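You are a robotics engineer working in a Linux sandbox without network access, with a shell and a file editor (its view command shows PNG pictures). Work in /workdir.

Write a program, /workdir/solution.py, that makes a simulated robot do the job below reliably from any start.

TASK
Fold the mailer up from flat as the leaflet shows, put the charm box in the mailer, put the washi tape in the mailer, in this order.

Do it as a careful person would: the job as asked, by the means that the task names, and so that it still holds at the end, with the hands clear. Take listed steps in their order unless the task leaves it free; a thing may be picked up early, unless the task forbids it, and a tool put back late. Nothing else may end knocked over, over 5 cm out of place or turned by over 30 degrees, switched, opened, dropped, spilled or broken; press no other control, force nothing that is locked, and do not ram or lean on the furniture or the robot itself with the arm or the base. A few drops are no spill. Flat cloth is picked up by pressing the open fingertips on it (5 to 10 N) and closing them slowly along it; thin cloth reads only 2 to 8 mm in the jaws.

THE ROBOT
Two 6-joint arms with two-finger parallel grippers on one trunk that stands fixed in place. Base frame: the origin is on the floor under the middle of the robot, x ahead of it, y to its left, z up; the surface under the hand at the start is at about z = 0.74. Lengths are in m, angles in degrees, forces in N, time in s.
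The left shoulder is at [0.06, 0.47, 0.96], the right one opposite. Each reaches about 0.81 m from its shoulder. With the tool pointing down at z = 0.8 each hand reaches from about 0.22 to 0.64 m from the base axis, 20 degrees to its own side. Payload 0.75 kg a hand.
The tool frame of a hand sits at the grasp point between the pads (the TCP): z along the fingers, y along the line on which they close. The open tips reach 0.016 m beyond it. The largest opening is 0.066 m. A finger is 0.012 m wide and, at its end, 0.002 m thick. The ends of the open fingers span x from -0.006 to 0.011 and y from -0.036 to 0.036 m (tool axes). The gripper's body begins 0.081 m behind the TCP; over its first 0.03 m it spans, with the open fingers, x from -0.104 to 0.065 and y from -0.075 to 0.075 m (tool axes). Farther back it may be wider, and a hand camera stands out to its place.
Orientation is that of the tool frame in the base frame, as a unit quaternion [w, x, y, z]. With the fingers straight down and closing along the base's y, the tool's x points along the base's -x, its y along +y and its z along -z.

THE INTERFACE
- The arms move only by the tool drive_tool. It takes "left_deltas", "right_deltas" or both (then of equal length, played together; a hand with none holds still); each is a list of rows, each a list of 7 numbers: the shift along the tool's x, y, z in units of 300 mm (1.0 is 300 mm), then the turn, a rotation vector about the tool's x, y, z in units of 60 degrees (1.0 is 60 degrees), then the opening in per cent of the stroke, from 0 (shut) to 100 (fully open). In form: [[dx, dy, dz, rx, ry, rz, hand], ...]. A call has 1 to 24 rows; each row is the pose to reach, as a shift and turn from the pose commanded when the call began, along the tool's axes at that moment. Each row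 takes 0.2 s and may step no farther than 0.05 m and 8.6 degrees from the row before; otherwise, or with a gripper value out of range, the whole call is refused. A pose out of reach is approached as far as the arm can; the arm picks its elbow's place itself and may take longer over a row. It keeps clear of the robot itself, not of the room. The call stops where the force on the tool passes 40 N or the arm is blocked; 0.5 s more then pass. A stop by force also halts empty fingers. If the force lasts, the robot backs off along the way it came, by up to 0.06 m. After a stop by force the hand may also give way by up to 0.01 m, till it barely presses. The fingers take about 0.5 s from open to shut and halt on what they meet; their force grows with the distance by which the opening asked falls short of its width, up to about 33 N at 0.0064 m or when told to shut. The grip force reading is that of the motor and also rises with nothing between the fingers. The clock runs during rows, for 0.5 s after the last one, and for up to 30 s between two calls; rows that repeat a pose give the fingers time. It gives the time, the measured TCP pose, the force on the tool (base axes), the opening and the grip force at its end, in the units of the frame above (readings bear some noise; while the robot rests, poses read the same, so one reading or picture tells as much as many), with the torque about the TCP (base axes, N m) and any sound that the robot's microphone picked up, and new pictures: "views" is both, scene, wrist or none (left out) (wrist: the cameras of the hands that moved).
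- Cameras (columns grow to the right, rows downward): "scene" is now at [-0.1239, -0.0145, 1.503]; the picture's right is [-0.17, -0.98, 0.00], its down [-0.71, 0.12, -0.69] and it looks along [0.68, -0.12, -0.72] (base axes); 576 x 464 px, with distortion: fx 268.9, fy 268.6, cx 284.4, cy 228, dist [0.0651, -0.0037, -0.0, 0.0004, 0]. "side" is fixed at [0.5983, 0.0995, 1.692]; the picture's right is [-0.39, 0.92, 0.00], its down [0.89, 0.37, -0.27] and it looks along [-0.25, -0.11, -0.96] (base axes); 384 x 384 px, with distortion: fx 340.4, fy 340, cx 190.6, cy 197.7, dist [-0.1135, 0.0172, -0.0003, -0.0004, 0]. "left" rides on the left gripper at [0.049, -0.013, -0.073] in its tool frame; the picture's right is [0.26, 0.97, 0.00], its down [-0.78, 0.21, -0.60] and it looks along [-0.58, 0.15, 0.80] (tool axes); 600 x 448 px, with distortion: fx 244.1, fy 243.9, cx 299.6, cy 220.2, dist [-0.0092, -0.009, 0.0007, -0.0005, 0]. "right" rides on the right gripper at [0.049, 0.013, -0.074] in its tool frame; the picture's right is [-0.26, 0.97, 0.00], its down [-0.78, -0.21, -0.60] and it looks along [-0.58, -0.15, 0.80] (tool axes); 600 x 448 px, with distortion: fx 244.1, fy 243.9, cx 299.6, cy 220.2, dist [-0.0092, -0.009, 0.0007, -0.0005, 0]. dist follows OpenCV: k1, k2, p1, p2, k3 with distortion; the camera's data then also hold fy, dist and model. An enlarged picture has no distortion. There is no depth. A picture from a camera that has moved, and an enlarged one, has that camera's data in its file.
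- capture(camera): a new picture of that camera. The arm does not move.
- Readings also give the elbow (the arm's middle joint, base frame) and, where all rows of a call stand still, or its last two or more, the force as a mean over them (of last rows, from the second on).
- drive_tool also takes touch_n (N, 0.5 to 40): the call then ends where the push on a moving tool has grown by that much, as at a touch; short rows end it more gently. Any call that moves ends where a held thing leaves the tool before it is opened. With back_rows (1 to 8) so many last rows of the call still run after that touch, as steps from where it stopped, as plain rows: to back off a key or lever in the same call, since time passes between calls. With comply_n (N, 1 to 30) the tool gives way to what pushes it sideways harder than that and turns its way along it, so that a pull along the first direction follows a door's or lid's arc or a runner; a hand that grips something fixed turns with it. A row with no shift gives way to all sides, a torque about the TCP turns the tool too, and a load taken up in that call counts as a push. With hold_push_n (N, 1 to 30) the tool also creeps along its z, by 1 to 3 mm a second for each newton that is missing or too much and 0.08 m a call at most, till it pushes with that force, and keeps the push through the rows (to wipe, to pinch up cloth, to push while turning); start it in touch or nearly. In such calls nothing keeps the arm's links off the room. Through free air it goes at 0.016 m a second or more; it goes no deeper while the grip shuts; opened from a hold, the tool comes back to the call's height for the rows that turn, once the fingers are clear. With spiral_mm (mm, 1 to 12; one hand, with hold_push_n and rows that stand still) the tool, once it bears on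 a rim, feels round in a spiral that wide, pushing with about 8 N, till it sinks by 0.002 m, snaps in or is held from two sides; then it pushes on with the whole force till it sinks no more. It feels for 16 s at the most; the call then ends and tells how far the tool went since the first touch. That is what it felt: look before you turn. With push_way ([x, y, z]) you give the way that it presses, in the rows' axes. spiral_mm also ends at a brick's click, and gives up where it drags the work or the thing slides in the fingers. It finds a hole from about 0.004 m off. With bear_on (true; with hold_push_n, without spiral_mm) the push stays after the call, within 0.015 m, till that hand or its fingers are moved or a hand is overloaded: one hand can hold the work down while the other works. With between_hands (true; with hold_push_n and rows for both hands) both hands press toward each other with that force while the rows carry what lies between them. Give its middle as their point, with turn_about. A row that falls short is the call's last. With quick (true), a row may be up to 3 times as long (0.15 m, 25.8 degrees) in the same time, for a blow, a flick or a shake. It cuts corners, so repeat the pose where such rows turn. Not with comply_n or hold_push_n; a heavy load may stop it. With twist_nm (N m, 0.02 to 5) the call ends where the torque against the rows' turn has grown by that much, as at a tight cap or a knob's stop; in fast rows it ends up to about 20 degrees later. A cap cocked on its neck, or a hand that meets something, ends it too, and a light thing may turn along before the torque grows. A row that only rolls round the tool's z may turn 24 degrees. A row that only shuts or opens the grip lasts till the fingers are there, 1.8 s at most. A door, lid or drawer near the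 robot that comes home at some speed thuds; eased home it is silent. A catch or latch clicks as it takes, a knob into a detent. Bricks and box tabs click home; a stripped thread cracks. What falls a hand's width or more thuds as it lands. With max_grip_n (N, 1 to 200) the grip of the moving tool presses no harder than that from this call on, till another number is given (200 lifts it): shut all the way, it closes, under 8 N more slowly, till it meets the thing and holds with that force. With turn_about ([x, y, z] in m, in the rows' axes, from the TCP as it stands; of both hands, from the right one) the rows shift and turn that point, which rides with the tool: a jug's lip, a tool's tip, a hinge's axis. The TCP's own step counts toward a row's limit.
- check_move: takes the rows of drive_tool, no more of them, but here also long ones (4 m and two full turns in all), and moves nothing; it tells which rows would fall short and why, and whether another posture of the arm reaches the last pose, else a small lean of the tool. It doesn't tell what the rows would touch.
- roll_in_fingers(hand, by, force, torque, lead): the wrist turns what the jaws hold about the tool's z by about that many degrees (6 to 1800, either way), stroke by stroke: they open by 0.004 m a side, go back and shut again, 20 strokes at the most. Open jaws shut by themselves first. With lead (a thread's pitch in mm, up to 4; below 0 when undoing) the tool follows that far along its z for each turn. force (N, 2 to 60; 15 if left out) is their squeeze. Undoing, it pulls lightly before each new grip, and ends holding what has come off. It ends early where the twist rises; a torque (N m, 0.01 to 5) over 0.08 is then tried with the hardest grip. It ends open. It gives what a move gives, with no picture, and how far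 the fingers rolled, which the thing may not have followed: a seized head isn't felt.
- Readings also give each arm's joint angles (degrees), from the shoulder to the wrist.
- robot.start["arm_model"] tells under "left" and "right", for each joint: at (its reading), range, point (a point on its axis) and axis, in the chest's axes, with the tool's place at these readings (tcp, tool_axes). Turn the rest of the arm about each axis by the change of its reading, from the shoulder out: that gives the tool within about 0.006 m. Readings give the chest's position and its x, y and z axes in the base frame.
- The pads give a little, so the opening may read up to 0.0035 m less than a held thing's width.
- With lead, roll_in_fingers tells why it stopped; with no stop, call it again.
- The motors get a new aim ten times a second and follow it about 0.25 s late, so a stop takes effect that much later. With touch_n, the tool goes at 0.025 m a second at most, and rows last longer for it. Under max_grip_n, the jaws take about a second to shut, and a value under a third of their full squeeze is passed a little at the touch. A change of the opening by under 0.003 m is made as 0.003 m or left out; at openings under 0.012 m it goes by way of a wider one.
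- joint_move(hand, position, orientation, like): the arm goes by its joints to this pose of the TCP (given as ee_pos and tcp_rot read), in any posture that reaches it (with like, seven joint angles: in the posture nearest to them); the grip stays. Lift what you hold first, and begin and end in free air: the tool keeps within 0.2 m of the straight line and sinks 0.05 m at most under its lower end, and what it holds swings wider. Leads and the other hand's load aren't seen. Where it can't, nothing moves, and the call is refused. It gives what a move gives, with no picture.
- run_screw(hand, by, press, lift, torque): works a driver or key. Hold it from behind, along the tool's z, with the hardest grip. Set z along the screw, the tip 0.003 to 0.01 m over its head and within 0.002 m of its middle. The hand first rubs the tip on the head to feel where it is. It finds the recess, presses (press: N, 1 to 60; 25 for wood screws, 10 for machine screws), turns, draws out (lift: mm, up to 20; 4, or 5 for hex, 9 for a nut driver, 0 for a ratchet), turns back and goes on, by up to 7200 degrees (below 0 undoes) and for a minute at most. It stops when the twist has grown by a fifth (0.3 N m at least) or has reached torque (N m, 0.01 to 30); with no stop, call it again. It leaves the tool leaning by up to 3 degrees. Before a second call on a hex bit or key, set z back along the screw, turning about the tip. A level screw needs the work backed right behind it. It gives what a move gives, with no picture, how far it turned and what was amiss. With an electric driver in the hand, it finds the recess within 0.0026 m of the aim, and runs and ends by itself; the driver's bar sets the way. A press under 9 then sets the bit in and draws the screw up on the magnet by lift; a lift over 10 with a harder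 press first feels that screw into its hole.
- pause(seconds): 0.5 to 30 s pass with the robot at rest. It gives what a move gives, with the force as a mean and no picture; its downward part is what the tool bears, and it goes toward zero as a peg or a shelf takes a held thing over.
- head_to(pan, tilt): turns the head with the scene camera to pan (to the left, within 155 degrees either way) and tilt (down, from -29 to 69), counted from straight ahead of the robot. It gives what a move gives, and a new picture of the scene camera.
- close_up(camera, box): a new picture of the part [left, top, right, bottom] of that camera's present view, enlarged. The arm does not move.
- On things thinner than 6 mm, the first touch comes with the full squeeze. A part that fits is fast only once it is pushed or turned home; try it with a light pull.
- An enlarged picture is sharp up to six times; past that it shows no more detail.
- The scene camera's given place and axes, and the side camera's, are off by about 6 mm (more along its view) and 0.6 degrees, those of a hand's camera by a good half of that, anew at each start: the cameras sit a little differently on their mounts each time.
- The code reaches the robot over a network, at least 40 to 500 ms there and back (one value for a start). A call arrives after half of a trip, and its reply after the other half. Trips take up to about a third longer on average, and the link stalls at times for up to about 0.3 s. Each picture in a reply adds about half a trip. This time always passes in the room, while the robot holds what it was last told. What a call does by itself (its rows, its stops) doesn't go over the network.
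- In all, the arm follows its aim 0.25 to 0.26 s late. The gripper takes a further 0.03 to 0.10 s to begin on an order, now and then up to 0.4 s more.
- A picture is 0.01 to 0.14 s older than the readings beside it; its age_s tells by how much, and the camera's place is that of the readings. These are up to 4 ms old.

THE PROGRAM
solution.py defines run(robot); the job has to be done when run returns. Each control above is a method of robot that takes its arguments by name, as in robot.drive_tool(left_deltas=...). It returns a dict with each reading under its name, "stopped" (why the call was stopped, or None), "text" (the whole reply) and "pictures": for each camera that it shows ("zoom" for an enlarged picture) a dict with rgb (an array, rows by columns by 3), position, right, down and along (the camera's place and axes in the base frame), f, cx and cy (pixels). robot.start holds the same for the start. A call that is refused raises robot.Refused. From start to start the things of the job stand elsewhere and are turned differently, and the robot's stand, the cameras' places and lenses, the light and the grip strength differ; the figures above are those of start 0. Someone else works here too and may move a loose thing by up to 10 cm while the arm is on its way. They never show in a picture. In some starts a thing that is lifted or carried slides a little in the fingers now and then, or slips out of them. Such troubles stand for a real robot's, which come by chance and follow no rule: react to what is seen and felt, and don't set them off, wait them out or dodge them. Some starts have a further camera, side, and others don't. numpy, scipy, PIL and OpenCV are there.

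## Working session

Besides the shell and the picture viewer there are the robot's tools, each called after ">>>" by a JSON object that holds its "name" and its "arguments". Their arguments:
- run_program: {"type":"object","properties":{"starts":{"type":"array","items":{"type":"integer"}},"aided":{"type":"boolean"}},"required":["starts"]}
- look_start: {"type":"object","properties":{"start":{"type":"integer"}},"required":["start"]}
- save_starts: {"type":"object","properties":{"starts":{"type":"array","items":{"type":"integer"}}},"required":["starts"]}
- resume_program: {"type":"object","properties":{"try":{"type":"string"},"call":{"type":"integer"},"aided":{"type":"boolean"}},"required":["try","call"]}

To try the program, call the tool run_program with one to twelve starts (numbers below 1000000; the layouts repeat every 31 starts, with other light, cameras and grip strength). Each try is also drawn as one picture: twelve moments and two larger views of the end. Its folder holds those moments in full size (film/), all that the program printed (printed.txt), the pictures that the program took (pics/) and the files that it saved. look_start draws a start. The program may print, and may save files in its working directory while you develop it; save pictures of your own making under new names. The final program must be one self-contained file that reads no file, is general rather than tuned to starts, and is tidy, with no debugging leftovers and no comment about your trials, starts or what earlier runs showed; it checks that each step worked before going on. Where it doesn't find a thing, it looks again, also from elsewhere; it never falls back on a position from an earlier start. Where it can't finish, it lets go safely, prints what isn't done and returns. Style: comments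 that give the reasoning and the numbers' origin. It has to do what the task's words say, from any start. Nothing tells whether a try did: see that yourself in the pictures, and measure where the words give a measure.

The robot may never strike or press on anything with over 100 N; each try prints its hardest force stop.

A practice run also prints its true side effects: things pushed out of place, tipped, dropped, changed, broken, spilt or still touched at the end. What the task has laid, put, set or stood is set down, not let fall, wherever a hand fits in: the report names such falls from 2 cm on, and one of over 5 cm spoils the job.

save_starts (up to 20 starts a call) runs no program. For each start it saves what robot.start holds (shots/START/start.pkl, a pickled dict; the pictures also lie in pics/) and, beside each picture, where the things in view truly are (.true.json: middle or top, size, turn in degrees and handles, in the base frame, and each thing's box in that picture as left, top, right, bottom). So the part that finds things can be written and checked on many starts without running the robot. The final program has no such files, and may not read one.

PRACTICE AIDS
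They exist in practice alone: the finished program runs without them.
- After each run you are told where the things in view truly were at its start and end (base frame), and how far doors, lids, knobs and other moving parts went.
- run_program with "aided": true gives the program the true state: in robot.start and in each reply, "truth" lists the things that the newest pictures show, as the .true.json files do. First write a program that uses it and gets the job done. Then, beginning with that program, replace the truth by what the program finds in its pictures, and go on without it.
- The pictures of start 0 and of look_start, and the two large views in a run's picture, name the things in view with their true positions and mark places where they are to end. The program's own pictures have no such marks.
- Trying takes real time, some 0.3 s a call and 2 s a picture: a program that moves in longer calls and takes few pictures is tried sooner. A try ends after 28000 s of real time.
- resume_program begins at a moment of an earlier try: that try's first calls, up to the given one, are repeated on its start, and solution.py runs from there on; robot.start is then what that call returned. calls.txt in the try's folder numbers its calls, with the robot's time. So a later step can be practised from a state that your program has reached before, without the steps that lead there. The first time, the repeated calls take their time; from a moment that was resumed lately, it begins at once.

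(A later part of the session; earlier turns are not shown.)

```bash
cd /workdir/src; wc -l *.py *.sh; cat a_core.py
```

```text
  339 a_core.py
  198 b_see.py
   52 c_job0.py
  146 c_model.py
  109 d_things.py
   30 dry.py
  130 e_eyes.py
  263 f_fold.py
   96 g_pack.py
  174 h_job.py
   20 off.py
    6 pics.py
    6 raw.py
    6 ri.py
   18 truth.py
   25 x_lift.py
    9 x_roll.py
   17 z_cal.py
  110 z_dev.py
   11 dev.sh
    3 exp.sh
    2 ll.sh
    2 mk.sh
    3 sel.sh
    3 steps.sh
 1778 total
"""Fold a roll-end mailer up from its flat blank, then put the charm box and the washi tape in it.

The arms are soft and their joint readings are degrees off, so the program first calibrates
arms and cameras on the flat blank. It then follows the leaflet: long walls up, ears in, side
walls up and rolled over the ears till their tabs click into the floor. One hand holds the
floor down while the other folds. Before and after every fold a model of the mailer is fitted
to a picture; a fold that has not taken is made again.

Lengths are in m, forces in N. Joint angles are in radians, all other angles in degrees.
"""
import re
from collections import Counter
from contextlib import suppress
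from dataclasses import astuple, dataclass, replace
from functools import partial

import cv2
import numpy as np
from scipy.optimize import least_squares
from scipy.spatial import cKDTree

X, Y, Z = np.eye(3)
DEG = np.pi / 180
TABLE = 0.74            # height of the table top
TIP = 0.016             # the fingertips lie this far beyond the TCP
STROKE = 0.066          # widest opening
LEFT, RIGHT = 1, -1     # hands and ends of the mailer, by the sign of their y
BACK, FRONT = 1, -1     # long walls, by the sign of their x
HAND_NAME = {LEFT: "left", RIGHT: "right"}
WALL_NAME = {BACK: "back", FRONT: "front"}


class Blocked(Exception):
    """A move was stopped or fell short."""


class Moved(Exception):
    """A thing is no longer where it was seen."""


class GiveUp(Exception):
    """The job cannot be finished."""


# ---------------------------------------------------------------- geometry

def turn(vector):
    """Rotation matrix of a rotation vector (radians)."""
    return cv2.Rodrigues(np.asarray(vector, float))[0]


def turn_of(matrix):
    """Rotation vector of a rotation matrix."""
    return cv2.Rodrigues(np.ascontiguousarray(matrix))[0].ravel()


def from_quaternion(quaternion):
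    w, v = quaternion[0], np.array(quaternion[1:], float)
    return turn(v * 2 * np.arctan2(np.linalg.norm(v), w) / max(np.linalg.norm(v), 1e-12))


def polar(angle):
    return np.array([np.cos(angle * DEG), np.sin(angle * DEG)])


def length(vector):
    return float(np.linalg.norm(vector))


@dataclass
class Place:
    """A frame on the table top: z counts from the table, yaw from the base's x."""
    x: float = 0.0
    y: float = 0.0
    yaw: float = 0.0

    @property
    def axes(self):
        return turn(self.yaw * DEG * Z)

    def to_base(self, points):
        return np.asarray(points, float) @ self.axes.T + [self.x, self.y, TABLE]

    def from_base(self, points):
        return (np.asarray(points, float) - [self.x, self.y, TABLE]) @ self.axes

    def changed(self, name, by):
        return replace(self, **{name: getattr(self, name) + by})

    def towards(self, other, part):
        return Place(*(a + (b - a) * part for a, b in zip(astuple(self), astuple(other))))

    def distance(self, other, radius=0.12):
        """How far a point at that radius can lie apart in the two frames."""
        return length([self.x - other.x, self.y - other.y]) + radius * abs(self.yaw - other.yaw) * DEG


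DOWN = np.diag([-1.0, 1.0, -1.0])       # fingers straight down, closing along y


def jaws_along(hand, lean, pitch=0.0):
    """Tool axes with the jaws along y. The tips lean towards the middle and pitch towards +x."""
    return turn(-hand * lean * DEG * X) @ turn(-pitch * DEG * Y) @ DOWN


def jaws_across(hand, lean, pitch=0.0):
    """As jaws_along, but the jaws close along x, and the camera is on the outer side."""
    return turn(-pitch * DEG * Y) @ turn(-hand * lean * DEG * X) @ turn(-hand * 90 * DEG * Z) @ DOWN


# ---------------------------------------------------------------- arms

# Links and joint ranges as robot.start["arm_model"] gives them; its third joint is fixed.
UPPER_ARM, FOREARM, WRIST_TO_TCP = np.array([0.06, 0.0, 0.3]), 0.3, 0.1997
JOINT_LOW = DEG * np.array([-175, -104, 13, -175, -105, -175])
JOINT_HIGH = DEG * np.array([175, 70, 178, 175, 126, 175])
# How the joints follow their aim, fitted to commanded and measured poses: the sag per N m of
# the arm's weight, the lag from friction, and the stiffness (N m per radian) against a push.
SAG = DEG * np.array([0, 0.14, 0.16, 0.6, 0.5, 0])
FRICTION = DEG * np.array([0.22, 0.75, 0.52, 0.25, 0.2, 0.35])
STIFFNESS = np.array([100, 220, 200, 15, 35, 12.0])


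@dataclass
class Aim:
    """A waypoint for one hand, in the frame of the move."""
    tip: tuple                  # where the working fingertip is to be
    axes: np.ndarray            # tool axes
    gap: float = 0.0            # opening
    finger: int = 0             # the working finger, by the sign of its tool y; 0: between the tips
    push: tuple = (0, 0, 0)     # force that the fingertip is to exert there
    squeeze: bool = False       # shut the jaws on something as thick as gap
    swing: bool = False         # go by the joints, which keeps big turns clear of the wrist's limits


def lever(finger, gap):
    """The working fingertip in tool axes."""
    return np.array([0, finger * gap / 2, TIP])


class Arm:
    """Kinematics of one arm, and the difference between what is asked, read and true."""

    def __init__(self, hand, reply):
        self.hand, self.name = hand, HAND_NAME[hand]
        self.shoulder = np.array([0.06, 0.47 * hand, 0.96])
        self.offset = np.zeros(6)       # true joint angles less their readings
        self.mount = np.zeros(6)        # true place of the hand's camera less the given one
        self.read(reply)
        self.settle()
        self.command = self.forward(self.reading)
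        self.gap = self.asked_gap = min(self.opening, STROKE)

    def chain(self, q):
        """TCP, tool axes, and a point on and the direction of each joint's axis."""
        up = -self.hand * Z
        a = turn(q[0] * up)
        b = a @ turn(q[1] * Y)
        c = b @ turn(q[2] * Y)
        d = c @ turn(q[3] * up)
        e = d @ turn(q[4] * Y)
        tool = e @ turn(q[5] * up)
        elbow = self.shoulder + b @ UPPER_ARM
        wrist = elbow + c[:, 2] * FOREARM
        points = np.array([self.shoulder, self.shoulder, elbow, wrist, wrist, wrist])
        axes = np.array([up, b @ Y, c @ Y, d @ up, e @ Y, tool @ up])
        return wrist + tool[:, 2] * WRIST_TO_TCP, tool, points, axes

    def forward(self, q):
        return self.chain(q)[:2]

    def inverse(self, tcp, tool, near=None):
        """Joint angles with the elbow up, and the wrist bent forwards or else as in near."""
        reach = tcp - WRIST_TO_TCP * tool[:, 2] - self.shoulder
        upper, kink = length(UPPER_ARM), np.arctan2(UPPER_ARM[0], UPPER_ARM[2])
        bend = np.arccos(np.clip((reach @ reach - upper ** 2 - FOREARM ** 2) / (2 * upper * FOREARM), -1, 1))
        tilt = np.arctan2(length(reach[:2]), reach[2]) - np.arctan2(
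            FOREARM * np.sin(bend), upper + FOREARM * np.cos(bend))
        heading = np.arctan2(reach[1], reach[0])
        w = (turn(heading * Z) @ turn((tilt + bend) * Y)).T @ tool
        q = np.array([-self.hand * heading, tilt - kink, bend + kink,
                      -self.hand * np.arctan2(w[1, 2], w[0, 2]), np.arccos(np.clip(w[2, 2], -1, 1)),
                      -self.hand * np.arctan2(w[2, 1], -w[2, 0])])
        if near is None:
            return q
        flipped = q * [1, 1, 1, 1, -1, 1] + [0, 0, 0, np.pi, 0, np.pi]
        changes = [(option - near + np.pi) % (2 * np.pi) - np.pi for option in (q, flipped)]
        return near + min(changes, key=lambda change: np.abs(change).sum())

    def leeway(self, tip, tool):
        """By how many degrees the joints stay inside their ranges with the fingertips there."""
        q = self.inverse(tip - TIP * tool[:, 2], tool)
        # Near its straight position the wrist would have to whirl round, so it stays bent by 15 degrees.
        return min(*(q - JOINT_LOW), *(JOINT_HIGH - q), q[4] - 15 * DEG) / DEG

    def sag(self, q):
        """How far the arm's own weight (three point masses, kg) bends each joint."""
        _, tool, points, axes = self.chain(q)
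        shoulder, elbow, wrist = points[1:4]
        torque = np.zeros(6)
        for mass, centre, n in ((0.8, (shoulder + elbow) / 2, 2), (0.9, (elbow + wrist) / 2, 3),
                                (0.9, wrist + 0.07 * tool[:, 2], 6)):
            torque[:n] += (np.cross(centre - points[:n], -9.81 * mass * Z) * axes[:n]).sum(1)
        return SAG * torque

    def read(self, reply):
        coarse = DEG * np.delete(reply[self.name + "_joint angles"], 2)
        # The pose is given with more digits than the joint angles.
        self.reading = self.inverse(np.array(reply[self.name + "_ee_pos"], float),
                                    from_quaternion(reply[self.name + "_tcp_rot"]), coarse)
        self.opening = reply[self.name + "_finger_gap"]
        self.grip_force = reply[self.name + "_gripper_force"]

    def settle(self):
        """Take the arm's present posture for its aim, as the robot does after a stop."""
        self.q = self.reading + self.offset
        self.command = self.forward(self.reading - self.sag(self.q))
        self.lag = np.zeros(6)
        self.push = np.zeros(3)

    def fingertip(self, finger=0):
        """Where the fingertip truly is."""
        tcp, tool = self.forward(self.reading + self.offset)
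        return tcp + tool @ lever(finger, self.opening)

    def command_for(self, q, push, tip):
        """The pose to ask for so that the joints truly come to q while the tip pushes."""
        self.lag = np.clip(self.lag + (q - self.q) / (0.15 * DEG), -1, 1)
        self.q = q
        tcp, tool, points, axes = self.chain(q)
        torque = np.cross(axes, tcp + tool @ tip - points) @ push
        asked = q - self.offset - self.sag(q) + FRICTION * self.lag + torque / STIFFNESS
        return self.forward(np.clip(asked, JOINT_LOW + 0.002, JOINT_HIGH - 0.002))

    def leg(self, aim, place, step):
        """The way to an aim: the number of rows it needs, and a function that makes a row."""
        q0, push0, gap0 = self.q, self.push, self.gap
        tcp0, tool0 = self.forward(q0)
        tip0, tip1 = tcp0 + tool0 @ lever(aim.finger, gap0), place.to_base(aim.tip)
        tool1, push1 = place.axes @ aim.axes, place.axes @ np.array(aim.push, float)
        q1 = self.inverse(tip1 - tool1 @ lever(aim.finger, aim.gap), tool1)
        twist = turn_of(tool0.T @ tool1)
        # A row makes at most 6 degrees, 4 N or 12 mm of opening, so that the arm keeps up.
        rows = max(length(tip1 - tip0) / step, length(twist) / (6 * DEG), length(push1 - push0) / 4,
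                   abs(aim.gap - gap0) / 0.012, np.abs(q1 - q0).max() / (7 * DEG) * aim.swing)

        def row(part):
            self.gap = gap0 + (aim.gap - gap0) * part
            self.push = push0 + (push1 - push0) * part
            tip = lever(aim.finger, self.gap)
            if aim.swing:
                tcp, tool = self.forward(q0 + (q1 - q0) * part)
                tcp = tcp + Z * max(0, min(tip0[2], tip1[2]) - (tcp + tool @ tip)[2])   # no dip on the way
            else:
                tool = tool0 @ turn(twist * part)
                tcp = tip0 + (tip1 - tip0) * part - tool @ tip
            # Openings under 12 mm go by way of wider ones, so none is asked for on the way.
            self.asked_gap = 0.0 if aim.squeeze else max(self.gap, min(aim.gap, 0.012)) * (aim.gap > 0)
            return (*self.command_for(self.inverse(tcp, tool, self.q), self.push, tip), self.asked_gap)

        return rows, row


class Rig:
    """Both arms: turns lists of waypoints into drive_tool calls."""

    def __init__(self, robot):
        self.robot = robot
        self.arms = {hand: Arm(hand, robot.start) for hand in (LEFT, RIGHT)}
        self.clicks = 0         # heard so far

    def note(self, reply):
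        for arm in self.arms.values():
            if arm.name + "_ee_pos" in reply:
                arm.read(reply)
        self.clicks += str(reply.get("heard", "")).count("click")
        return reply

    def move(self, place, paths, step=0.025, wait=0, carrying=False, **options):
        """Take each hand through its waypoints, in step with the other; wait adds rows at rest."""
        rows = {hand: [] for hand in paths}
        for i in range(max(map(len, paths.values()))):
            legs = {hand: self.arms[hand].leg(path[min(i, len(path) - 1)], place, step)
                    for hand, path in paths.items()}
            count = max(1, int(np.ceil(max(need for need, _ in legs.values()) - 1e-6)))
            for hand, (_, row) in legs.items():
                rows[hand] += [row(k / count) for k in range(1, count + 1)]
        return self.play({hand: part + part[-1:] * wait for hand, part in rows.items()}, carrying, options)

    def within_limits(self, rows):
        """Add rows where a step would pass the interface's 0.05 m or 8.6 degrees."""
        last = {hand: self.arms[hand].command for hand in rows}
        result = {hand: [] for hand in rows}
        for row in zip(*rows.values()):
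            steps = {hand: (tcp - last[hand][0], turn_of(last[hand][1].T @ tool), gap)
                     for hand, (tcp, tool, gap) in zip(rows, row)}
            count = int(np.ceil(max(max(length(shift) / 0.048, length(twist) / (8.3 * DEG), 1)
                                    for shift, twist, _ in steps.values())))
            for hand, (shift, twist, gap) in steps.items():
                tcp, tool = last[hand]
                result[hand] += [(tcp + shift * k / count, tool @ turn(twist * k / count), gap)
                                 for k in range(1, count + 1)]
                last[hand] = result[hand][-1][:2]
        return result

    def play(self, rows, carrying, options):
        """Send the rows, 24 to a call. Pictures, if asked for, come with the last call."""
        views = options.pop("views", "none")
        resumed = 0
        while True:
            rows = self.within_limits(rows)
            count = len(next(iter(rows.values())))
            deltas = {}
            for hand, part in rows.items():
                arm = self.arms[hand]
                tcp0, tool0 = arm.command
                deltas[arm.name + "_deltas"] = [
                    np.r_[tool0.T @ (tcp - tcp0) / 0.3, turn_of(tool0.T @ tool) / (60 * DEG),
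                          np.clip(100 * gap / STROKE, 0, 100)].tolist() for tcp, tool, gap in part[:24]]
                arm.command = part[:24][-1][:2]
            reply = self.note(self.robot.drive_tool(**deltas, **options, views=views if count <= 24 else "none"))
            stop = reply["stopped"] or ""
            if "held thing" in stop and not carrying and resumed < 6:
                # Card that swings out from between the fingers counts as a lost load: go on from there.
                resumed += 1
                done = int(re.search(r"row (\d+)", stop).group(1)) - 1
                rows = {hand: rows[hand][done:] if hand in rows else [(*arm.command, arm.asked_gap)] * (count - done)
                        for hand, arm in self.arms.items()}
                for arm in self.arms.values():
                    arm.command = arm.forward(arm.reading - arm.sag(arm.q))
            elif stop or "out of reach" in reply["text"]:
                for hand in self.arms if stop else rows:
                    self.arms[hand].settle()
                raise Blocked(stop or "a pose was out of reach")
            elif count > 24:
                rows = {hand: part[24:] for hand, part in rows.items()}
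            else:
                return reply
```

```bash
cd /workdir/src; cat f_fold.py
```

```text
# ---------------------------------------------------------------- folding

HOLD = 14           # presses the floor down firmly enough against any of the folds
HALF_OPEN = 0.034   # keeps the idle finger off the card while the other one works


def rest_after(peak):
    """A crease gives elastically for some 14 degrees and keeps about 0.62 of the rest."""
    return 0.62 * (peak - 14)


def side_wall_point(outer, curl, along):
    """y and z of a point in the middle of the inner panel's card, so far from its crease."""
    rim = min(0.85 * curl, 97) if outer >= 90 else curl / 2     # the first crease gives first
    return [SIDE_CREASE, CARD / 2] + OUTER * polar(outer) + RIM * polar(outer + rim) + along * polar(outer + curl)


class Folder:
    """The single folds, in the mailer's frame. One hand works while the other holds the mailer down.

    Each takes the number of attempts made at it before, and returns the outcomes to look for.
    """

    def __init__(self, rig, eyes):
        self.rig, self.eyes = rig, eyes
        self.hand = self.spot = self.holder_axes = None

    def held(self, z=CARD, press=HOLD, pull=(0, 0)):
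        """An aim for the holder; pull meets the worker's push, so that the mailer stays put."""
        return Aim((*self.spot, z), self.holder_axes, push=(*pull, -press))

    def work(self, path, holder=None, **options):
        paths = {self.hand: path, -self.hand: holder} if holder else {self.hand: path}
        self.rig.move(self.eyes.mailer.place, paths, **options)
        return self.rig.arms[self.hand]

    def begin(self, hand, first, spot, lean):
        """Hover, make sure of the mailer, put the holder on its spot and the worker at its first aim."""
        self.hand, self.spot, self.holder_axes = hand, (spot[0], -hand * spot[1]), jaws_along(-hand, lean, 5)
        x, y, z = first.tip
        self.work([replace(first, tip=(x, y, max(HOVER, z) + 0.01), swing=True)],
                  [replace(self.held(HOVER + 0.01, 0), swing=True)], step=0.04)
        self.eyes.confirm()
        self.work([replace(first, tip=(x, y, z + up)) for up in (0.04, 0.008, 0)],
                  [self.held(0.04, 0), self.held(0.011, 0), self.held(press=0), self.held()], step=0.02)

    def end(self):
        self.rig.move(self.eyes.mailer.place, {-self.hand: [self.held(press=0), self.held(HOVER + 0.02, 0)]}, step=0.03)

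    def drag(self, goal, attempt):
        """Slide the mailer to that place with both shut hands, on side walls that still lie or else on the floor."""
        def both(z, press=0, swing=False):
            spots = {hand: (0.15, 20) if self.eyes.mailer.folds["side", hand] < 30 else (0.07, 10) for hand in (LEFT, RIGHT)}
            return {hand: [Aim((0, y * hand, z), jaws_across(hand, lean, 10), push=(0, 0, -press), swing=swing)]
                    for hand, (y, lean) in spots.items()}

        start = self.eyes.mailer.place
        self.rig.move(start, both(HOVER, swing=True), step=0.04)
        self.eyes.confirm()
        self.rig.move(start, both(0.02), step=0.03)
        self.rig.move(start, both(CARD + 0.001), step=0.008)
        self.rig.move(start, both(CARD + 0.001, 5 + attempt))
        # The soft arms trail by about 8 mm under the table's friction.
        beyond = start.towards(goal, 1 + 0.008 / max(start.distance(goal), 0.016))
        self.rig.move(beyond, both(CARD + 0.001, 5 + attempt), step=0.01)
        self.rig.move(goal, {hand: path + both(HOVER)[hand] for hand, path in both(0.012).items()}, step=0.03)
        self.eyes.mailer = Mailer(goal, self.eyes.mailer.folds)
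        return []

    def lift_by_edge(self, hand, edge, angles, spot, lean, grip):
        """Lift a panel that lies flat: the outer finger's pad pushes on its cut edge and takes it along.

        edge(angle) is where the edge is as the panel rises. The gripper's motor feels the push
        at about 0.6 of its size, and the push is raised till that reads grip.
        """
        def aim(angle, out=0.0, up=0.0, push=0.0, down=0.0):
            x, y, z = edge(angle)
            return Aim((x, hand * (y + out), z - CARD / 2 + up), jaws_along(hand, 25), HALF_OPEN, hand,
                       (0, -hand * push, -down))

        def against(push):
            return self.held(pull=(0, hand * push / 2))

        self.begin(hand, aim(0, 0.008), spot, lean)
        # The tip bears on the table, or it would ride up over the thin edge.
        push = 4.5
        arm = self.work([aim(0, 0.008, down=3), aim(0, down=3), aim(0, push=push, down=3)],
                        [self.held(), self.held(), against(push)], step=0.005)
        while arm.grip_force < grip - 0.5 and push < 9:
            push += min(2, 0.9 * (grip - arm.grip_force))
            self.work([aim(0, push=push, down=3)], [against(push)])
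        pushes = [push * min(1, 1.25 - angle / angles[-1]) for angle in angles]
        self.work([aim(angle, push=push) for angle, push in zip(angles, pushes)], [*map(against, pushes)],
                  step=0.012, wait=1)
        top = angles[-1]
        self.work([aim(0.75 * top, 0.009), aim(0.6 * top, 0.02), aim(0.6 * top, 0.025, 0.04), aim(0, 0.01, HOVER + 0.02)],
                  [self.held()])
        self.end()

    def lift_ear(self, side, attempt):
        """A long wall is too stiff to rise by its edge, so its left ear is raised as a handle."""
        self.lift_by_edge(LEFT, lambda angle: about_cross_crease((0.093, EAR_CREASE + EAR_LENGTH, CARD / 2),
                                                                 EAR_CREASE, angle) * [side, 1, 1],
                          (0, 2, 4, 6, 9, 12, 15, 18, 21, 24, 28, 32, 36, 40, 44), (0.093 * side, 0.05), 35,
                          5.5 + 0.5 * attempt)
        return [{("ear", side, LEFT): rest_after(44)}]

    def crank_wall(self, side, attempt):
        """Pinch the raised ear at 45 degrees, where it is stiff, and lever the long wall up by it."""
        axes = jaws_along(LEFT, 45, -10 if side == BACK else 20)    # the pitch keeps the wrist in its range
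        top = 58

        def under(y, z):
            return Aim((0.1 * side, y, z), axes, HALF_OPEN, LEFT)

        def gripping(angle, gap=CARD, along=0.028, lift=0.0):
            return Aim(on_ear((0.1, EAR_CREASE + along, CARD / 2), angle, 45) * [side, 1, 1],
                       turn(-side * angle * DEG * Y) @ axes, gap, 0,
                       (-side * lift * polar(angle)[1], 0, lift * polar(angle)[0]), squeeze=gap == CARD)

        self.begin(LEFT, under(0.182, 0.007), (-0.015 * side, 0.05), 35)
        self.work([under(0.155, 0.006), under(0.143, 0.007)], step=0.02)
        angle = 0
        if self.work([gripping(0)], step=0.008, wait=2).opening > 0.0008:       # the card reads 1.9 mm
            angle = rest_after(top) + 3
            self.work([gripping(a, lift=min(a / 3.5, 4)) for a in (7, 14, 25, 35, 45, top)] + [gripping(angle)], step=0.01)
        self.work([gripping(angle, 0.04), gripping(angle, 0.04), gripping(angle, 0.04, 0.14)], step=0.02)
        self.end()
        return [{("wall", side): rest_after(top), ("ear", side, LEFT): 22}]

    def flatten_ear(self, side, attempt):
        """Press the ear back, or it would be folded under when its wall is pushed over."""
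        wall = self.eyes.mailer.folds["wall", side]

        def on(ear, up=0.0, press=0.0):
            tip = on_ear((0.088, EAR_CREASE + 0.05, CARD), wall, ear) * [side, 1, 1] + Z * up
            return Aim(tip, jaws_along(LEFT, 10, 5), push=(0, 0, -press))

        self.begin(LEFT, on(self.eyes.mailer.folds["ear", side, LEFT], 0.006), (-0.015 * side, 0.05), 35)
        self.work([on(10), on(-3 - 2 * attempt, press=1.5), on(10), on(10, 0.09)], step=0.015)
        self.end()
        return [{("wall", side): wall - 7, ("ear", side, LEFT): 8}]

    def fold_wall(self, side, attempt):
        """Push the long wall over as far as it goes, about 160 degrees: it springs back upright."""
        rest = self.eyes.mailer.folds["wall", side]

        def at(x, z, pitch=0.0, push=0.0, angle=0.0):
            """The outer finger, measured from the crease, pushing square to a wall at that angle."""
            return Aim((side * (WALL_CREASE + x), 0.04, CARD / 2 + z), jaws_across(LEFT, 25, -side * pitch), 0.045, side,
                       (-side * push * polar(angle)[1], 0, push * polar(angle)[0]))

        def on_edge(angle, below, push):    # the pad, pitched under the wall, slides on its edge
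            x, z = WALL_HEIGHT * polar(angle)
            return at(x - below * np.tan(8 * DEG) + 0.001, max(z - below, 0.008), 12, push, angle)

        def on_face(angle, push, radius=0.05):
            return at(*(radius * polar(angle) + CARD / 2 * polar(angle - 90)), 0, push, angle + 10 * (angle > 90))

        over = [(88, 3.5), (102, 4), (112, 5.5), (122, 6), (135, 6, 0.052), (145, 9, 0.054), (152, 12, 0.054),
                (157, 15 + 2 * attempt, 0.054)]
        if rest < 65:
            path = [at(WALL_HEIGHT + 0.012, 0.008, 12), on_edge(rest, 0.019, 0)]
            path += [on_edge(*step) for step in ((40, 0.019, 1.5), (55, 0.018, 3), (70, 0.015, 3.3)) if step[0] > rest]
        else:
            path = [on_face(rest - 18, 0)]
        path += [on_face(*step) for step in over]
        self.begin(LEFT, path[0], (-0.015 * side, 0.05), 35)
        self.work(path, [self.held(pull=(-aim.push[0] / 2, 0)) for aim in path], step=0.012, wait=2)
        self.work([on_face(150, 4, 0.054), on_face(130, 2.5), on_face(105, 1), on_face(85, 0), on_face(70, 0),
                   on_face(78, 0, 0.115)], [self.held()], step=0.02)
        self.end()
        # The ears are bent outwards on the way, as they meet the side walls.
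        return [{("wall", side): 90, ("ear", side, LEFT): -38, ("ear", side, RIGHT): -38}]

    def tuck_ear(self, side, end, attempt):
        """Swing the ear in and pinch it flat against its wall: it springs back square to it."""
        rest = self.eyes.mailer.folds["ear", side, end]
        outer, inner = side * end, -side * end      # the fingers outside and inside the long wall

        def at(x, y, gap, finger, z=0.014, push=(0, 0)):
            return Aim((side * x, end * y, z), jaws_across(end, 30), gap, finger, (side * push[0], end * push[1], 0))

        def on(ear, gap, finger, radius, push=1.5):
            # The finger is 11 mm wide, so its near corner touches the ear.
            cos, sin = polar(ear)
            return at(WALL_CREASE - radius * sin + CARD / 2 * cos,
                      EAR_CREASE + radius * cos + CARD / 2 * sin + 0.0048 * np.clip(ear / 15, -1, 1),
                      gap, finger, push=(-push * cos, -push * sin))

        behind = at(0.028, 0.155, STROKE, inner)
        if rest < 55:
            self.begin(end, at(0.122, 0.128, STROKE, outer), (0, 0.06), 10)
            self.work([on(-50, STROKE, outer, 0.038, 0), on(-30, STROKE, outer, 0.038), on(0, 0.055, outer, 0.038)]
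                      + [on(ear, 0.045, outer, 0.038) for ear in (25, 50, 75, 95, 115)], step=0.015)
            self.work([on(90, 0.045, outer, 0.038, 0), on(55, 0.045, outer, 0.038, 0), at(0.04, 0.155, STROKE, outer, 0.085),
                       at(0.028, 0.155, STROKE, inner, 0.085), behind])
        else:
            self.begin(end, behind, (0, 0.06), 10)
        self.work([on(70, STROKE, inner, 0.042, 0)] + [on(ear, gap, inner, 0.042) for ear, gap in
                                                       ((95, STROKE), (120, 0.055), (140, 0.04), (155, 0.028))], step=0.015)
        self.work([replace(at(WALL_CREASE - CARD, 0.07, 0.008, 0), squeeze=True)], step=0.015, wait=2)
        self.work([at(WALL_CREASE - CARD, 0.07, 0.03, 0), on(140, 0.04, inner, 0.042, 0), on(115, STROKE, inner, 0.042, 0),
                   on(85, STROKE, inner, 0.042, 0), at(0.025, 0.125, STROKE, inner, HOVER)], step=0.02)
        self.end()
        return [{("ear", side, end): 93}]

    def lift_side_wall(self, end, attempt):
        """Raise the side wall far enough for a finger to get under it. All its creases give alike."""
        self.lift_by_edge(end, lambda angle: (0, *side_wall_point(angle, 1.8 * angle, INNER)),
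                          (0, 0.7, 1.4, 2, 3, 4, 5.5, 7, 9, 11, 13, 16, 19, 22, 25, 28), (0, 0.045), 14,
                          4.5 + 0.5 * attempt)
        return [{("side", end): 20, ("curl", end): 2}]

    def roll_side_wall(self, end, attempt):
        """Stand the side wall up, roll it over the ears, and lock it."""
        def on(outer, curl, along, lean, gap, push=0.0):
            """The inner finger on the outside of the inner panel."""
            normal = polar(outer + curl - 90)
            y, z = side_wall_point(outer, curl, along) + CARD / 2 * normal
            return Aim((0, end * y, z), jaws_along(end, lean), gap, -end,
                       (0, -end * push * normal[0], -push * normal[1]))

        def under(y):
            return Aim((0, end * y, 0.012), jaws_along(end, 35))

        self.begin(end, under(0.252), (0, 0.045), 14)
        self.work([under(0.215)] + [on(outer, 20, 0.035, 35, 0, 1.2) for outer in (20, 35, 50, 65, 80)]
                  + [on(90, 25, 0.035, 35, 0, 1.2)], step=0.02)
        # The jaws open as the wall curls, so that the outer finger passes outside it.
        self.work([on(90, 50, 0.04, 30, 0.04, 3), on(90, 75, 0.045, 25, 0.05, 3), on(90, 100, 0.049, 18, 0.06, 1),
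                   on(90, 120, 0.05, 10, 0.054), on(90, 140, 0.05, 8, 0.046), on(90, 148, 0.052, 4, 0.04),
                   on(90, 155, 0.054, 0, 0.032)], step=0.012)
        return self.clinch(end)

    def astride(self, end, gap, z=0.014, press=0.0):
        return Aim((0, end * (SIDE_CREASE - RIM / 2), z), jaws_along(end, 0), gap, push=(0, 0, -press),
                   squeeze=gap < 0.012)

    def clinch(self, end):
        """Pinch the rolled wall shut, and slide the pinch down: that draws the tabs into their slots."""
        arm, clicks = self.rig.arms[end], self.rig.clicks + 2
        # The tabs scrape over the floor and may jam; each new pinch takes them farther.
        for _ in range(5):
            self.work([self.astride(end, 0.01)], step=0.01, wait=4, max_grip_n=200)
            if arm.opening < 0.0115:        # the two walls and the ears between them read 8.5 mm
                break
            self.work([self.astride(end, max(arm.opening + 0.002, 0.012))], wait=1)
        for press in (10, 15, 20, 25):
            if arm.opening < 0.0115 and self.rig.clicks < clicks:
                self.work([self.astride(end, 0.01, press=press)], wait=2, max_grip_n=14)
        self.work([self.astride(end, 0.01)])
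        # Wide open, the jaws cannot take a wall along that springs back.
        self.work([self.astride(end, STROKE), self.astride(end, STROKE, HOVER + 0.02)], step=0.03, max_grip_n=200)
        self.end()
        return [{("side", end): 90, ("curl", end): 180}, {("side", end): 47, ("curl", end): 100}]

    def lock_side_wall(self, end, attempt):
        """For a wall that stays rolled, though its tabs have not clicked."""
        self.begin(end, self.astride(end, 0.05), (0, 0.045), 14)
        return self.clinch(end)
```

```bash
cd /workdir/src; cat b_see.py c_model.py
```

```text
# ---------------------------------------------------------------- pictures

class View:
    """A picture without distortion, and where its camera truly was."""

    def __init__(self, picture, error, arm=None):
        self.lens = np.array([[picture["f"], 0, picture["cx"]],
                              [0, picture.get("fy", picture["f"]), picture["cy"]], [0, 0, 1.0]])
        rgb = np.ascontiguousarray(picture["rgb"], np.uint8)
        if picture.get("dist") is not None:
            rgb = cv2.undistort(rgb, self.lens, np.array(picture["dist"], float))
        self.rgb = cv2.GaussianBlur(rgb.astype(np.float32), (0, 0), 0.7)
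        self.size = np.array(rgb.shape[1::-1])
        red, green, blue = self.rgb.transpose(2, 0, 1)
        self.brightness = (red + green + blue) / 3
        # In any light this is about 0.4 on the card, 0 on the robot and -0.15 on the table.
        self.teal = (green + blue - 2 * red) / (3 * self.brightness + 20)
        self.arm, self.reading = arm, arm and arm.reading
        tcp, tool = arm.forward(arm.reading) if arm else (np.zeros(3), np.eye(3))
        self.given_origin = tool.T @ (np.array(picture["position"], float) - tcp)
        self.given_axes = tool.T @ np.column_stack([picture["right"], picture["down"], picture["along"]])
        self.locate(error)

    def locate(self, error):
        """Place the camera, given the shift and turn by which it sits off on its mount."""
        self.tcp, self.tool = self.arm.forward(self.reading + self.arm.offset) if self.arm else (0, np.eye(3))
        self.origin = self.tcp + self.tool @ (self.given_origin + error[:3])
        self.axes = self.tool @ turn(error[3:]) @ self.given_axes

    def project(self, points):
        seen = (np.asarray(points) - self.origin) @ self.axes @ self.lens.T
        return seen[..., :2] / np.maximum(seen[..., 2:], 1e-3)

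    def on_level(self, pixels, height):
        """The points that these pixels show at that height over the table, and their depths."""
        rays = np.c_[pixels, np.ones(len(pixels))] @ np.linalg.inv(self.lens).T @ self.axes.T
        depth = (TABLE + height - self.origin[2]) / np.minimum(rays[:, 2], -0.02)
        return self.origin + rays * depth[:, None], depth

    def robot_mask(self):
        """The robot: a fifth as bright as the table, colourless, and broader than a card's edge."""
        dark = (self.brightness < 0.45 * np.percentile(self.brightness, 85)) & (self.teal < 0.15)
        return without_slivers(dark, 5)

    def tint(self):
        """How much bluer and how much greener than the bare table each pixel is (log ratios to red)."""
        logs = np.log(cv2.GaussianBlur(self.rgb, (0, 0), 1) + 4)
        tint = logs[..., [2, 1]] - logs[..., :1]
        rows, columns = np.nonzero((self.teal < 0.05) & ~grow(self.robot_mask(), 3))
        x, y, _ = self.on_level(np.c_[columns, rows], 0)[0].T
        on_table = (np.abs(x - 0.48) < 0.2) & (np.abs(y) < 0.55)
        if on_table.sum() > 1000:
            rows, columns = rows[on_table], columns[on_table]
        return (tint - np.median(tint[rows, columns], axis=0)).transpose(2, 0, 1)

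    def card_border(self, place, count):
        """Points, finer than a pixel, where the flat blank ends other than behind the robot."""
        _, labels = cv2.connectedComponents((self.teal > 0.25).astype(np.uint8))
        rows, columns = np.nonzero(labels)
        at = np.abs(place.from_base(self.on_level(np.c_[columns, rows], CARD)[0]))
        # Patches that lie mostly beside the blank are the leaflet's drawings.
        on_blank = np.bincount(labels[rows, columns], np.where((at[:, 0] < 0.135) & (at[:, 1] < 0.25), 1, -2), 1) > 0
        usable = grow(on_blank[labels], 3) & ~grow(self.robot_mask(), 4)
        level = self.teal - 0.08        # a pixel that is half card and half table
        points = []
        for dx, dy in ((1, 0), (0, 1)):
            here, there = level[:-1, :-1], level[dy:level.shape[0] - 1 + dy, dx:level.shape[1] - 1 + dx]
            row, column = np.nonzero((here * there < 0) & usable[:-1, :-1])
            part = here[row, column] / (here[row, column] - there[row, column])
            points.append(np.c_[column + dx * part, row + dy * part])
        points = np.vstack(points)
        return points[np.linspace(0, len(points) - 1, min(count, len(points))).astype(int)]


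def grow(mask, pixels):
    return cv2.dilate(mask.astype(np.uint8), np.ones((2 * pixels + 1,) * 2)) > 0


def without_slivers(mask, pixels):
    return cv2.morphologyEx(mask.astype(np.uint8), cv2.MORPH_OPEN, np.ones((pixels, pixels))) > 0


def fine_pixels(pixels):
    """Pixel positions in sixteenths, as OpenCV draws them with shift=4."""
    return np.round(16 * np.clip(pixels, -1e5, 1e5)).astype(np.int32)


# ---------------------------------------------------------------- the blank

# Measured in enlarged pictures. The mailer's frame sits in the middle of its floor, with x
# towards the back wall and y towards the left end.
CARD = 0.003            # thickness
WALL_CREASE = 0.0665    # x of the creases of the long walls
WALL_HEIGHT = 0.0625
EAR_CREASE = 0.1048     # y of the creases of the ears
EAR_LENGTH = 0.0627
SIDE_CREASE = 0.1083    # y of the creases of the side walls
OUTER, RIM, INNER = 0.063, 0.0067, 0.0612   # the three panels of a side wall, from the floor out
# A quarter of the flat blank's outline, and one of the floor's slots.
QUARTER = np.array([(0.129, 0), (0.129, 0.1058), (0.127, 0.1075), (0.1248, 0.1422), (0.1113, 0.1675), (0.073, 0.1675),
                    (0.0697, 0.1645), (0.0694, 0.107), (0.0682, 0.107), (0.068, 0.1727), (0.064, 0.1727),
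                    (0.061, 0.2392), (0, 0.2392)])
SLOT = np.array([(0.021, 0.1002), (0.021, 0.1043), (0.049, 0.1043), (0.049, 0.1002), (0.021, 0.1002)])
OUTLINE = cKDTree(np.vstack([np.linspace(a, b, 2 + int(length(b - a) / 0.0003))
                             for line in (QUARTER, SLOT) for a, b in zip(line, line[1:])]))
# The corner of an open finger that the hand's camera sees against the background (tool axes).
FINGER_CORNER = np.array([0.007, 0.0328, TIP])


def outline_misfit(view, border, place, scale=1.0):
    """How many pixels each border point lies off the outline of the flat blank."""
    points, depth = view.on_level(border, CARD)
    return OUTLINE.query(scale * np.abs(place.from_base(points)[:, :2]))[0] / depth * view.lens[0, 0]


def teal_patch(view):
    """Middle and turn of the biggest teal patch, taken to lie flat; None where there is none."""
    count, labels, stats, _ = cv2.connectedComponentsWithStats((view.teal > 0.15).astype(np.uint8))
    if count < 2:
        return None
    rows, columns = np.nonzero(labels == 1 + np.argmax(stats[1:, cv2.CC_STAT_AREA]))
    points, depth = view.on_level(np.c_[columns, rows], CARD)
    area = depth ** 3       # of a pixel on the table, up to a factor
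    spread = np.cov(points[:, :2].T, aweights=area)
    return Place(*np.average(points[:, :2], axis=0, weights=area),
                 np.arctan2(-2 * spread[0, 1], spread[1, 1] - spread[0, 0]) / 2 / DEG)


def find_blank(view):
    """Place of the flat blank, or None where the teal patch has not its outline."""
    guess = teal_patch(view)
    if guess is None:
        return None
    border = view.card_border(guess, 600)

    def misfit(x):      # the scale is free, as a camera not yet calibrated may be off along its view
        return outline_misfit(view, border, Place(*x[:3]), x[3])

    x = [guess.x, guess.y, guess.yaw, 1]
    for pixels in (6, 2):
        x = least_squares(misfit, x, loss="cauchy", f_scale=pixels, x_scale=[0.01, 0.01, 3, 0.02]).x
    return Place(*x[:3]) if np.mean(misfit(x) < 3) > 0.35 and abs(x[3] - 1) < 0.08 else None


def finger_corners(views):
    """The pixels of the two finger corners: only the fingers are dark in every picture of a hand."""
    view = views[0]
    brightest = np.max([v.brightness for v in views], axis=0)
    rows, columns = np.nonzero(brightest < 0.5 * np.percentile(brightest, 75))
    dark = np.c_[columns, rows]
    corners = []
    for finger in (-1, 1):
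        corner = FINGER_CORNER * [1, finger, 1]
        tip, root = view.project(view.tcp + np.array([corner, corner + [0, 0.017 * finger, -0.026]]) @ view.tool.T)
        near = dark[np.linalg.norm(dark - tip, axis=1) < 40]
        corners.append(near[np.argmax(near @ (tip - root))] if len(near) else tip)
    return np.array(corners, float)


def calibrate(hand_views, scene_view, place):
    """Fit joint offsets, camera mounts and the blank's place to pictures of the flat blank.

    Sets the arms' values. Returns the scene camera's error, the place, and for each picture
    the share of its border that lies on the outline.
    """
    arms = [views[0].arm for views in hand_views]
    corners = [finger_corners(views) for views in hand_views]
    every = [view for views in hand_views for view in views] + [scene_view]
    borders = [view.card_border(place, 150 if view.arm else 600) for view in every]
    # The spread of the errors as the robot's data give it: joints, hand camera, scene camera.
    spread = np.r_[np.tile(np.repeat([2.5 * DEG, 0.003, 0.35 * DEG], [6, 3, 3]), 2), np.repeat([0.006, 0.6 * DEG], 3),
                   0.05, 0.05, 10]

    def misfits(x):
        x = x * spread
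        for arm, values in zip(arms, x[:24].reshape(2, 2, 6)):
            arm.offset, arm.mount = values
        for view in every:
            view.locate(view.arm.mount if view.arm else x[24:30])
        at = Place(place.x + x[30], place.y + x[31], place.yaw + x[32])
        return [outline_misfit(view, border, at) for view, border in zip(every, borders)], x[24:30], at

    def residuals(x, scale):
        # Points far off the outline (the leaflet's drawings) count little. A picture's points
        # share that posture's error of about 1.5 pixels, so together they count as a few.
        terms = [scale * np.sqrt(np.log1p((misfit / scale) ** 2)) * 0.2 for misfit in misfits(x)[0]]
        for (view, *_), seen in zip(hand_views, corners):
            due = view.project(view.tcp + FINGER_CORNER * [[1, -1, 1], [1, 1, 1]] @ view.tool.T)
            terms.append((due - seen).ravel() / 1.5)
        return np.concatenate(terms + [x])

    x = np.zeros(len(spread))
    for scale in (30, 10, 3):
        x = least_squares(residuals, x, args=(scale,), diff_step=None, ftol=1e-4, max_nfev=25).x
    misfit, scene_error, place = misfits(x)
    return scene_error, place, [np.mean(m < 4) if len(m) else 0.0 for m in misfit]



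# ---------------------------------------------------------------- the mailer, folded in part

# The creases, with the range (degrees, up and inwards) in which each is looked for. A side
# wall's "curl" is the sum of its two upper creases: 180 when it is rolled over the ears.
CREASES = {**{("wall", side): (0, 130) for side in (BACK, FRONT)},
           **{("ear", side, end): (-90, 150) for side in (BACK, FRONT) for end in (LEFT, RIGHT)},
           **{("side", end): (0, 100) for end in (LEFT, RIGHT)},
           **{("curl", end): (0, 185) for end in (LEFT, RIGHT)}}


def slab(outline, creased):
    """A panel: its lower and upper face, and which edges are cut rather than creased."""
    faces = np.array([[(x, y, z) for x, y in outline] for z in (0, CARD)])
    return faces, [i for i in range(len(outline)) if i not in creased]


def strip(x0, y0, x1, y1, creased):
    return slab([(-x0, y0), (x0, y0), (x1, y1), (-x1, y1)], creased)


# The panels of the back wall and the left end; the others are their mirror images.
FLOOR_PANEL = strip(WALL_CREASE, -SIDE_CREASE, WALL_CREASE, SIDE_CREASE, (0, 1, 2, 3))
WALL_PANEL = slab([(WALL_CREASE, -EAR_CREASE), (WALL_CREASE, EAR_CREASE), (0.129, EAR_CREASE), (0.129, -EAR_CREASE)],
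                  (0, 1, 3))
EAR_PANEL = slab([(0.0694, EAR_CREASE), (0.127, EAR_CREASE), *QUARTER[3:7]], (0,))
OUTER_PANEL = strip(0.068, SIDE_CREASE, 0.068, SIDE_CREASE + OUTER, (0, 2))
RIM_PANEL = strip(0.064, SIDE_CREASE + OUTER, 0.064, SIDE_CREASE + OUTER + RIM, (0, 2))
INNER_PANEL = strip(0.064, SIDE_CREASE + OUTER + RIM, 0.061, SIDE_CREASE + OUTER + RIM + INNER, (0,))


def about_wall_crease(points, angle):
    """Points that ride on the back wall, when that is folded up by this angle."""
    pivot = np.array([WALL_CREASE, 0, CARD / 2])
    return (np.asarray(points) - pivot) @ turn(angle * DEG * Y) + pivot


def about_cross_crease(points, y, angle):
    """Points beyond a crease across the left end, when that is folded up by this angle."""
    pivot = np.array([0, y, CARD / 2])
    return (np.asarray(points) - pivot) @ turn(-angle * DEG * X) + pivot


def on_ear(points, wall, ear):
    return about_wall_crease(about_cross_crease(points, EAR_CREASE, ear), wall)


def on_side_wall(points, *angles):
    """Points of the outer panel, the rim or the inner panel, by the number of angles given."""
    for y, angle in reversed(list(zip(np.cumsum([SIDE_CREASE, OUTER, RIM]), angles))):
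        points = about_cross_crease(points, y, angle)
    return points


@dataclass
class Mailer:
    place: Place
    folds: dict         # the angle of each crease
    radius = 0.14

    def panels(self):
        """Faces and cut edges of all panels, in the mailer's frame."""
        result = [FLOOR_PANEL]
        for side in (BACK, FRONT):
            wall = self.folds["wall", side]
            result.append((about_wall_crease(WALL_PANEL[0], wall) * [side, 1, 1], WALL_PANEL[1]))
            for end in (LEFT, RIGHT):
                result.append((on_ear(EAR_PANEL[0], wall, self.folds["ear", side, end]) * [side, end, 1], EAR_PANEL[1]))
        for end in (LEFT, RIGHT):
            angles = [self.folds["side", end]] + [self.folds["curl", end] / 2] * 2
            for n, (faces, cuts) in enumerate((OUTER_PANEL, RIM_PANEL, INNER_PANEL), 1):
                result.append((on_side_wall(faces, *angles[:n]) * [1, end, 1], cuts))
        return result

    def changed(self, name, by):
        """A copy with one coordinate of the place, or one crease, changed by that much."""
        if name in self.folds:
            return self.folded({name: float(np.clip(self.folds[name] + by, *CREASES[name]))})
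        return Mailer(self.place.changed(name, by), self.folds)

    def folded(self, folds):
        return Mailer(self.place, {**self.folds, **folds})


def drawn(panels, place, view):
    """Which pixels show teal faces. The cameras look down, so high panels are drawn last."""
    mask = np.zeros(view.size[::-1], np.uint8)
    axes, eye = place.axes, place.from_base(view.origin)
    for faces, cuts in sorted(panels, key=lambda panel: panel[0][..., 2].max()):
        pixels = fine_pixels(view.project(faces @ axes.T + [place.x, place.y, TABLE]))
        for i in cuts:
            j = (i + 1) % faces.shape[1]
            cv2.fillConvexPoly(mask, pixels[[0, 0, 1, 1], [i, j, j, i]], 0, shift=4)
        upper_is_seen = (eye - faces[0, 0]) @ (faces[1, 0] - faces[0, 0]) > 0
        cv2.fillConvexPoly(mask, pixels[int(upper_is_seen)], 1, shift=4)
    return mask


def climb(score, model, creases=(), sizes=(8, 3, 1)):
    """Change place and creases, in steps of so many mm, for as long as the score grows."""
    best = score(model)
    for size in sizes:
        steps = {"x": 0.001 * size, "y": 0.001 * size, "yaw": 0.001 * size / model.radius / DEG,
                 **dict.fromkeys(creases, 2 * size)}
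        better = True
        while better:
            better = False
            for name, step in steps.items():
                for trial in (model.changed(name, step), model.changed(name, -step)):
                    value = score(trial)
                    if value > best:
                        model, best, better = trial, value, True
                        break
    return model


def fit_mailer(views, guesses, creases=()):
    """The mailer that covers the most teal and the least table, and the share that stays wrong.

    Each guess has its place fitted, and these creases are tried through their whole range.
    """
    evidence = [(np.clip((view.teal - 0.08) / 0.15, -1, 1) * ~view.robot_mask()).astype(np.float32) for view in views]

    def cover(mailer):
        panels = mailer.panels()
        return sum(seen.ravel() @ drawn(panels, mailer.place, view).ravel() for view, seen in zip(views, evidence))

    def refined(guess):
        def score(mailer):      # a crease that the pictures tell little about stays as it was guessed
            return cover(mailer) - 2 * sum(abs(mailer.folds[crease] - guess.folds[crease]) for crease in creases)

        mailer = climb(cover, guess, sizes=(24, 8, 3, 1))
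        for sizes in ((3, 1), (1, 0.4)):
            for crease in creases:
                changes = np.r_[0, np.arange(*CREASES[crease], 6) - mailer.folds[crease]]
                mailer = max((mailer.changed(crease, by) for by in changes), key=score)
            mailer = climb(score, mailer, creases, sizes)
        return mailer

    mailer = max(map(refined, guesses), key=cover)
    mask, seen = drawn(mailer.panels(), mailer.place, views[0]) > 0, evidence[0]
    _, patches = cv2.connectedComponents((seen > 0).astype(np.uint8))
    card = np.isin(patches, patches[mask & (seen > 0)])
    wrong = without_slivers((card & ~mask) | (mask & (seen < 0)), 4)
    return mailer, wrong.sum() / max((card & mask).sum(), 1)
```

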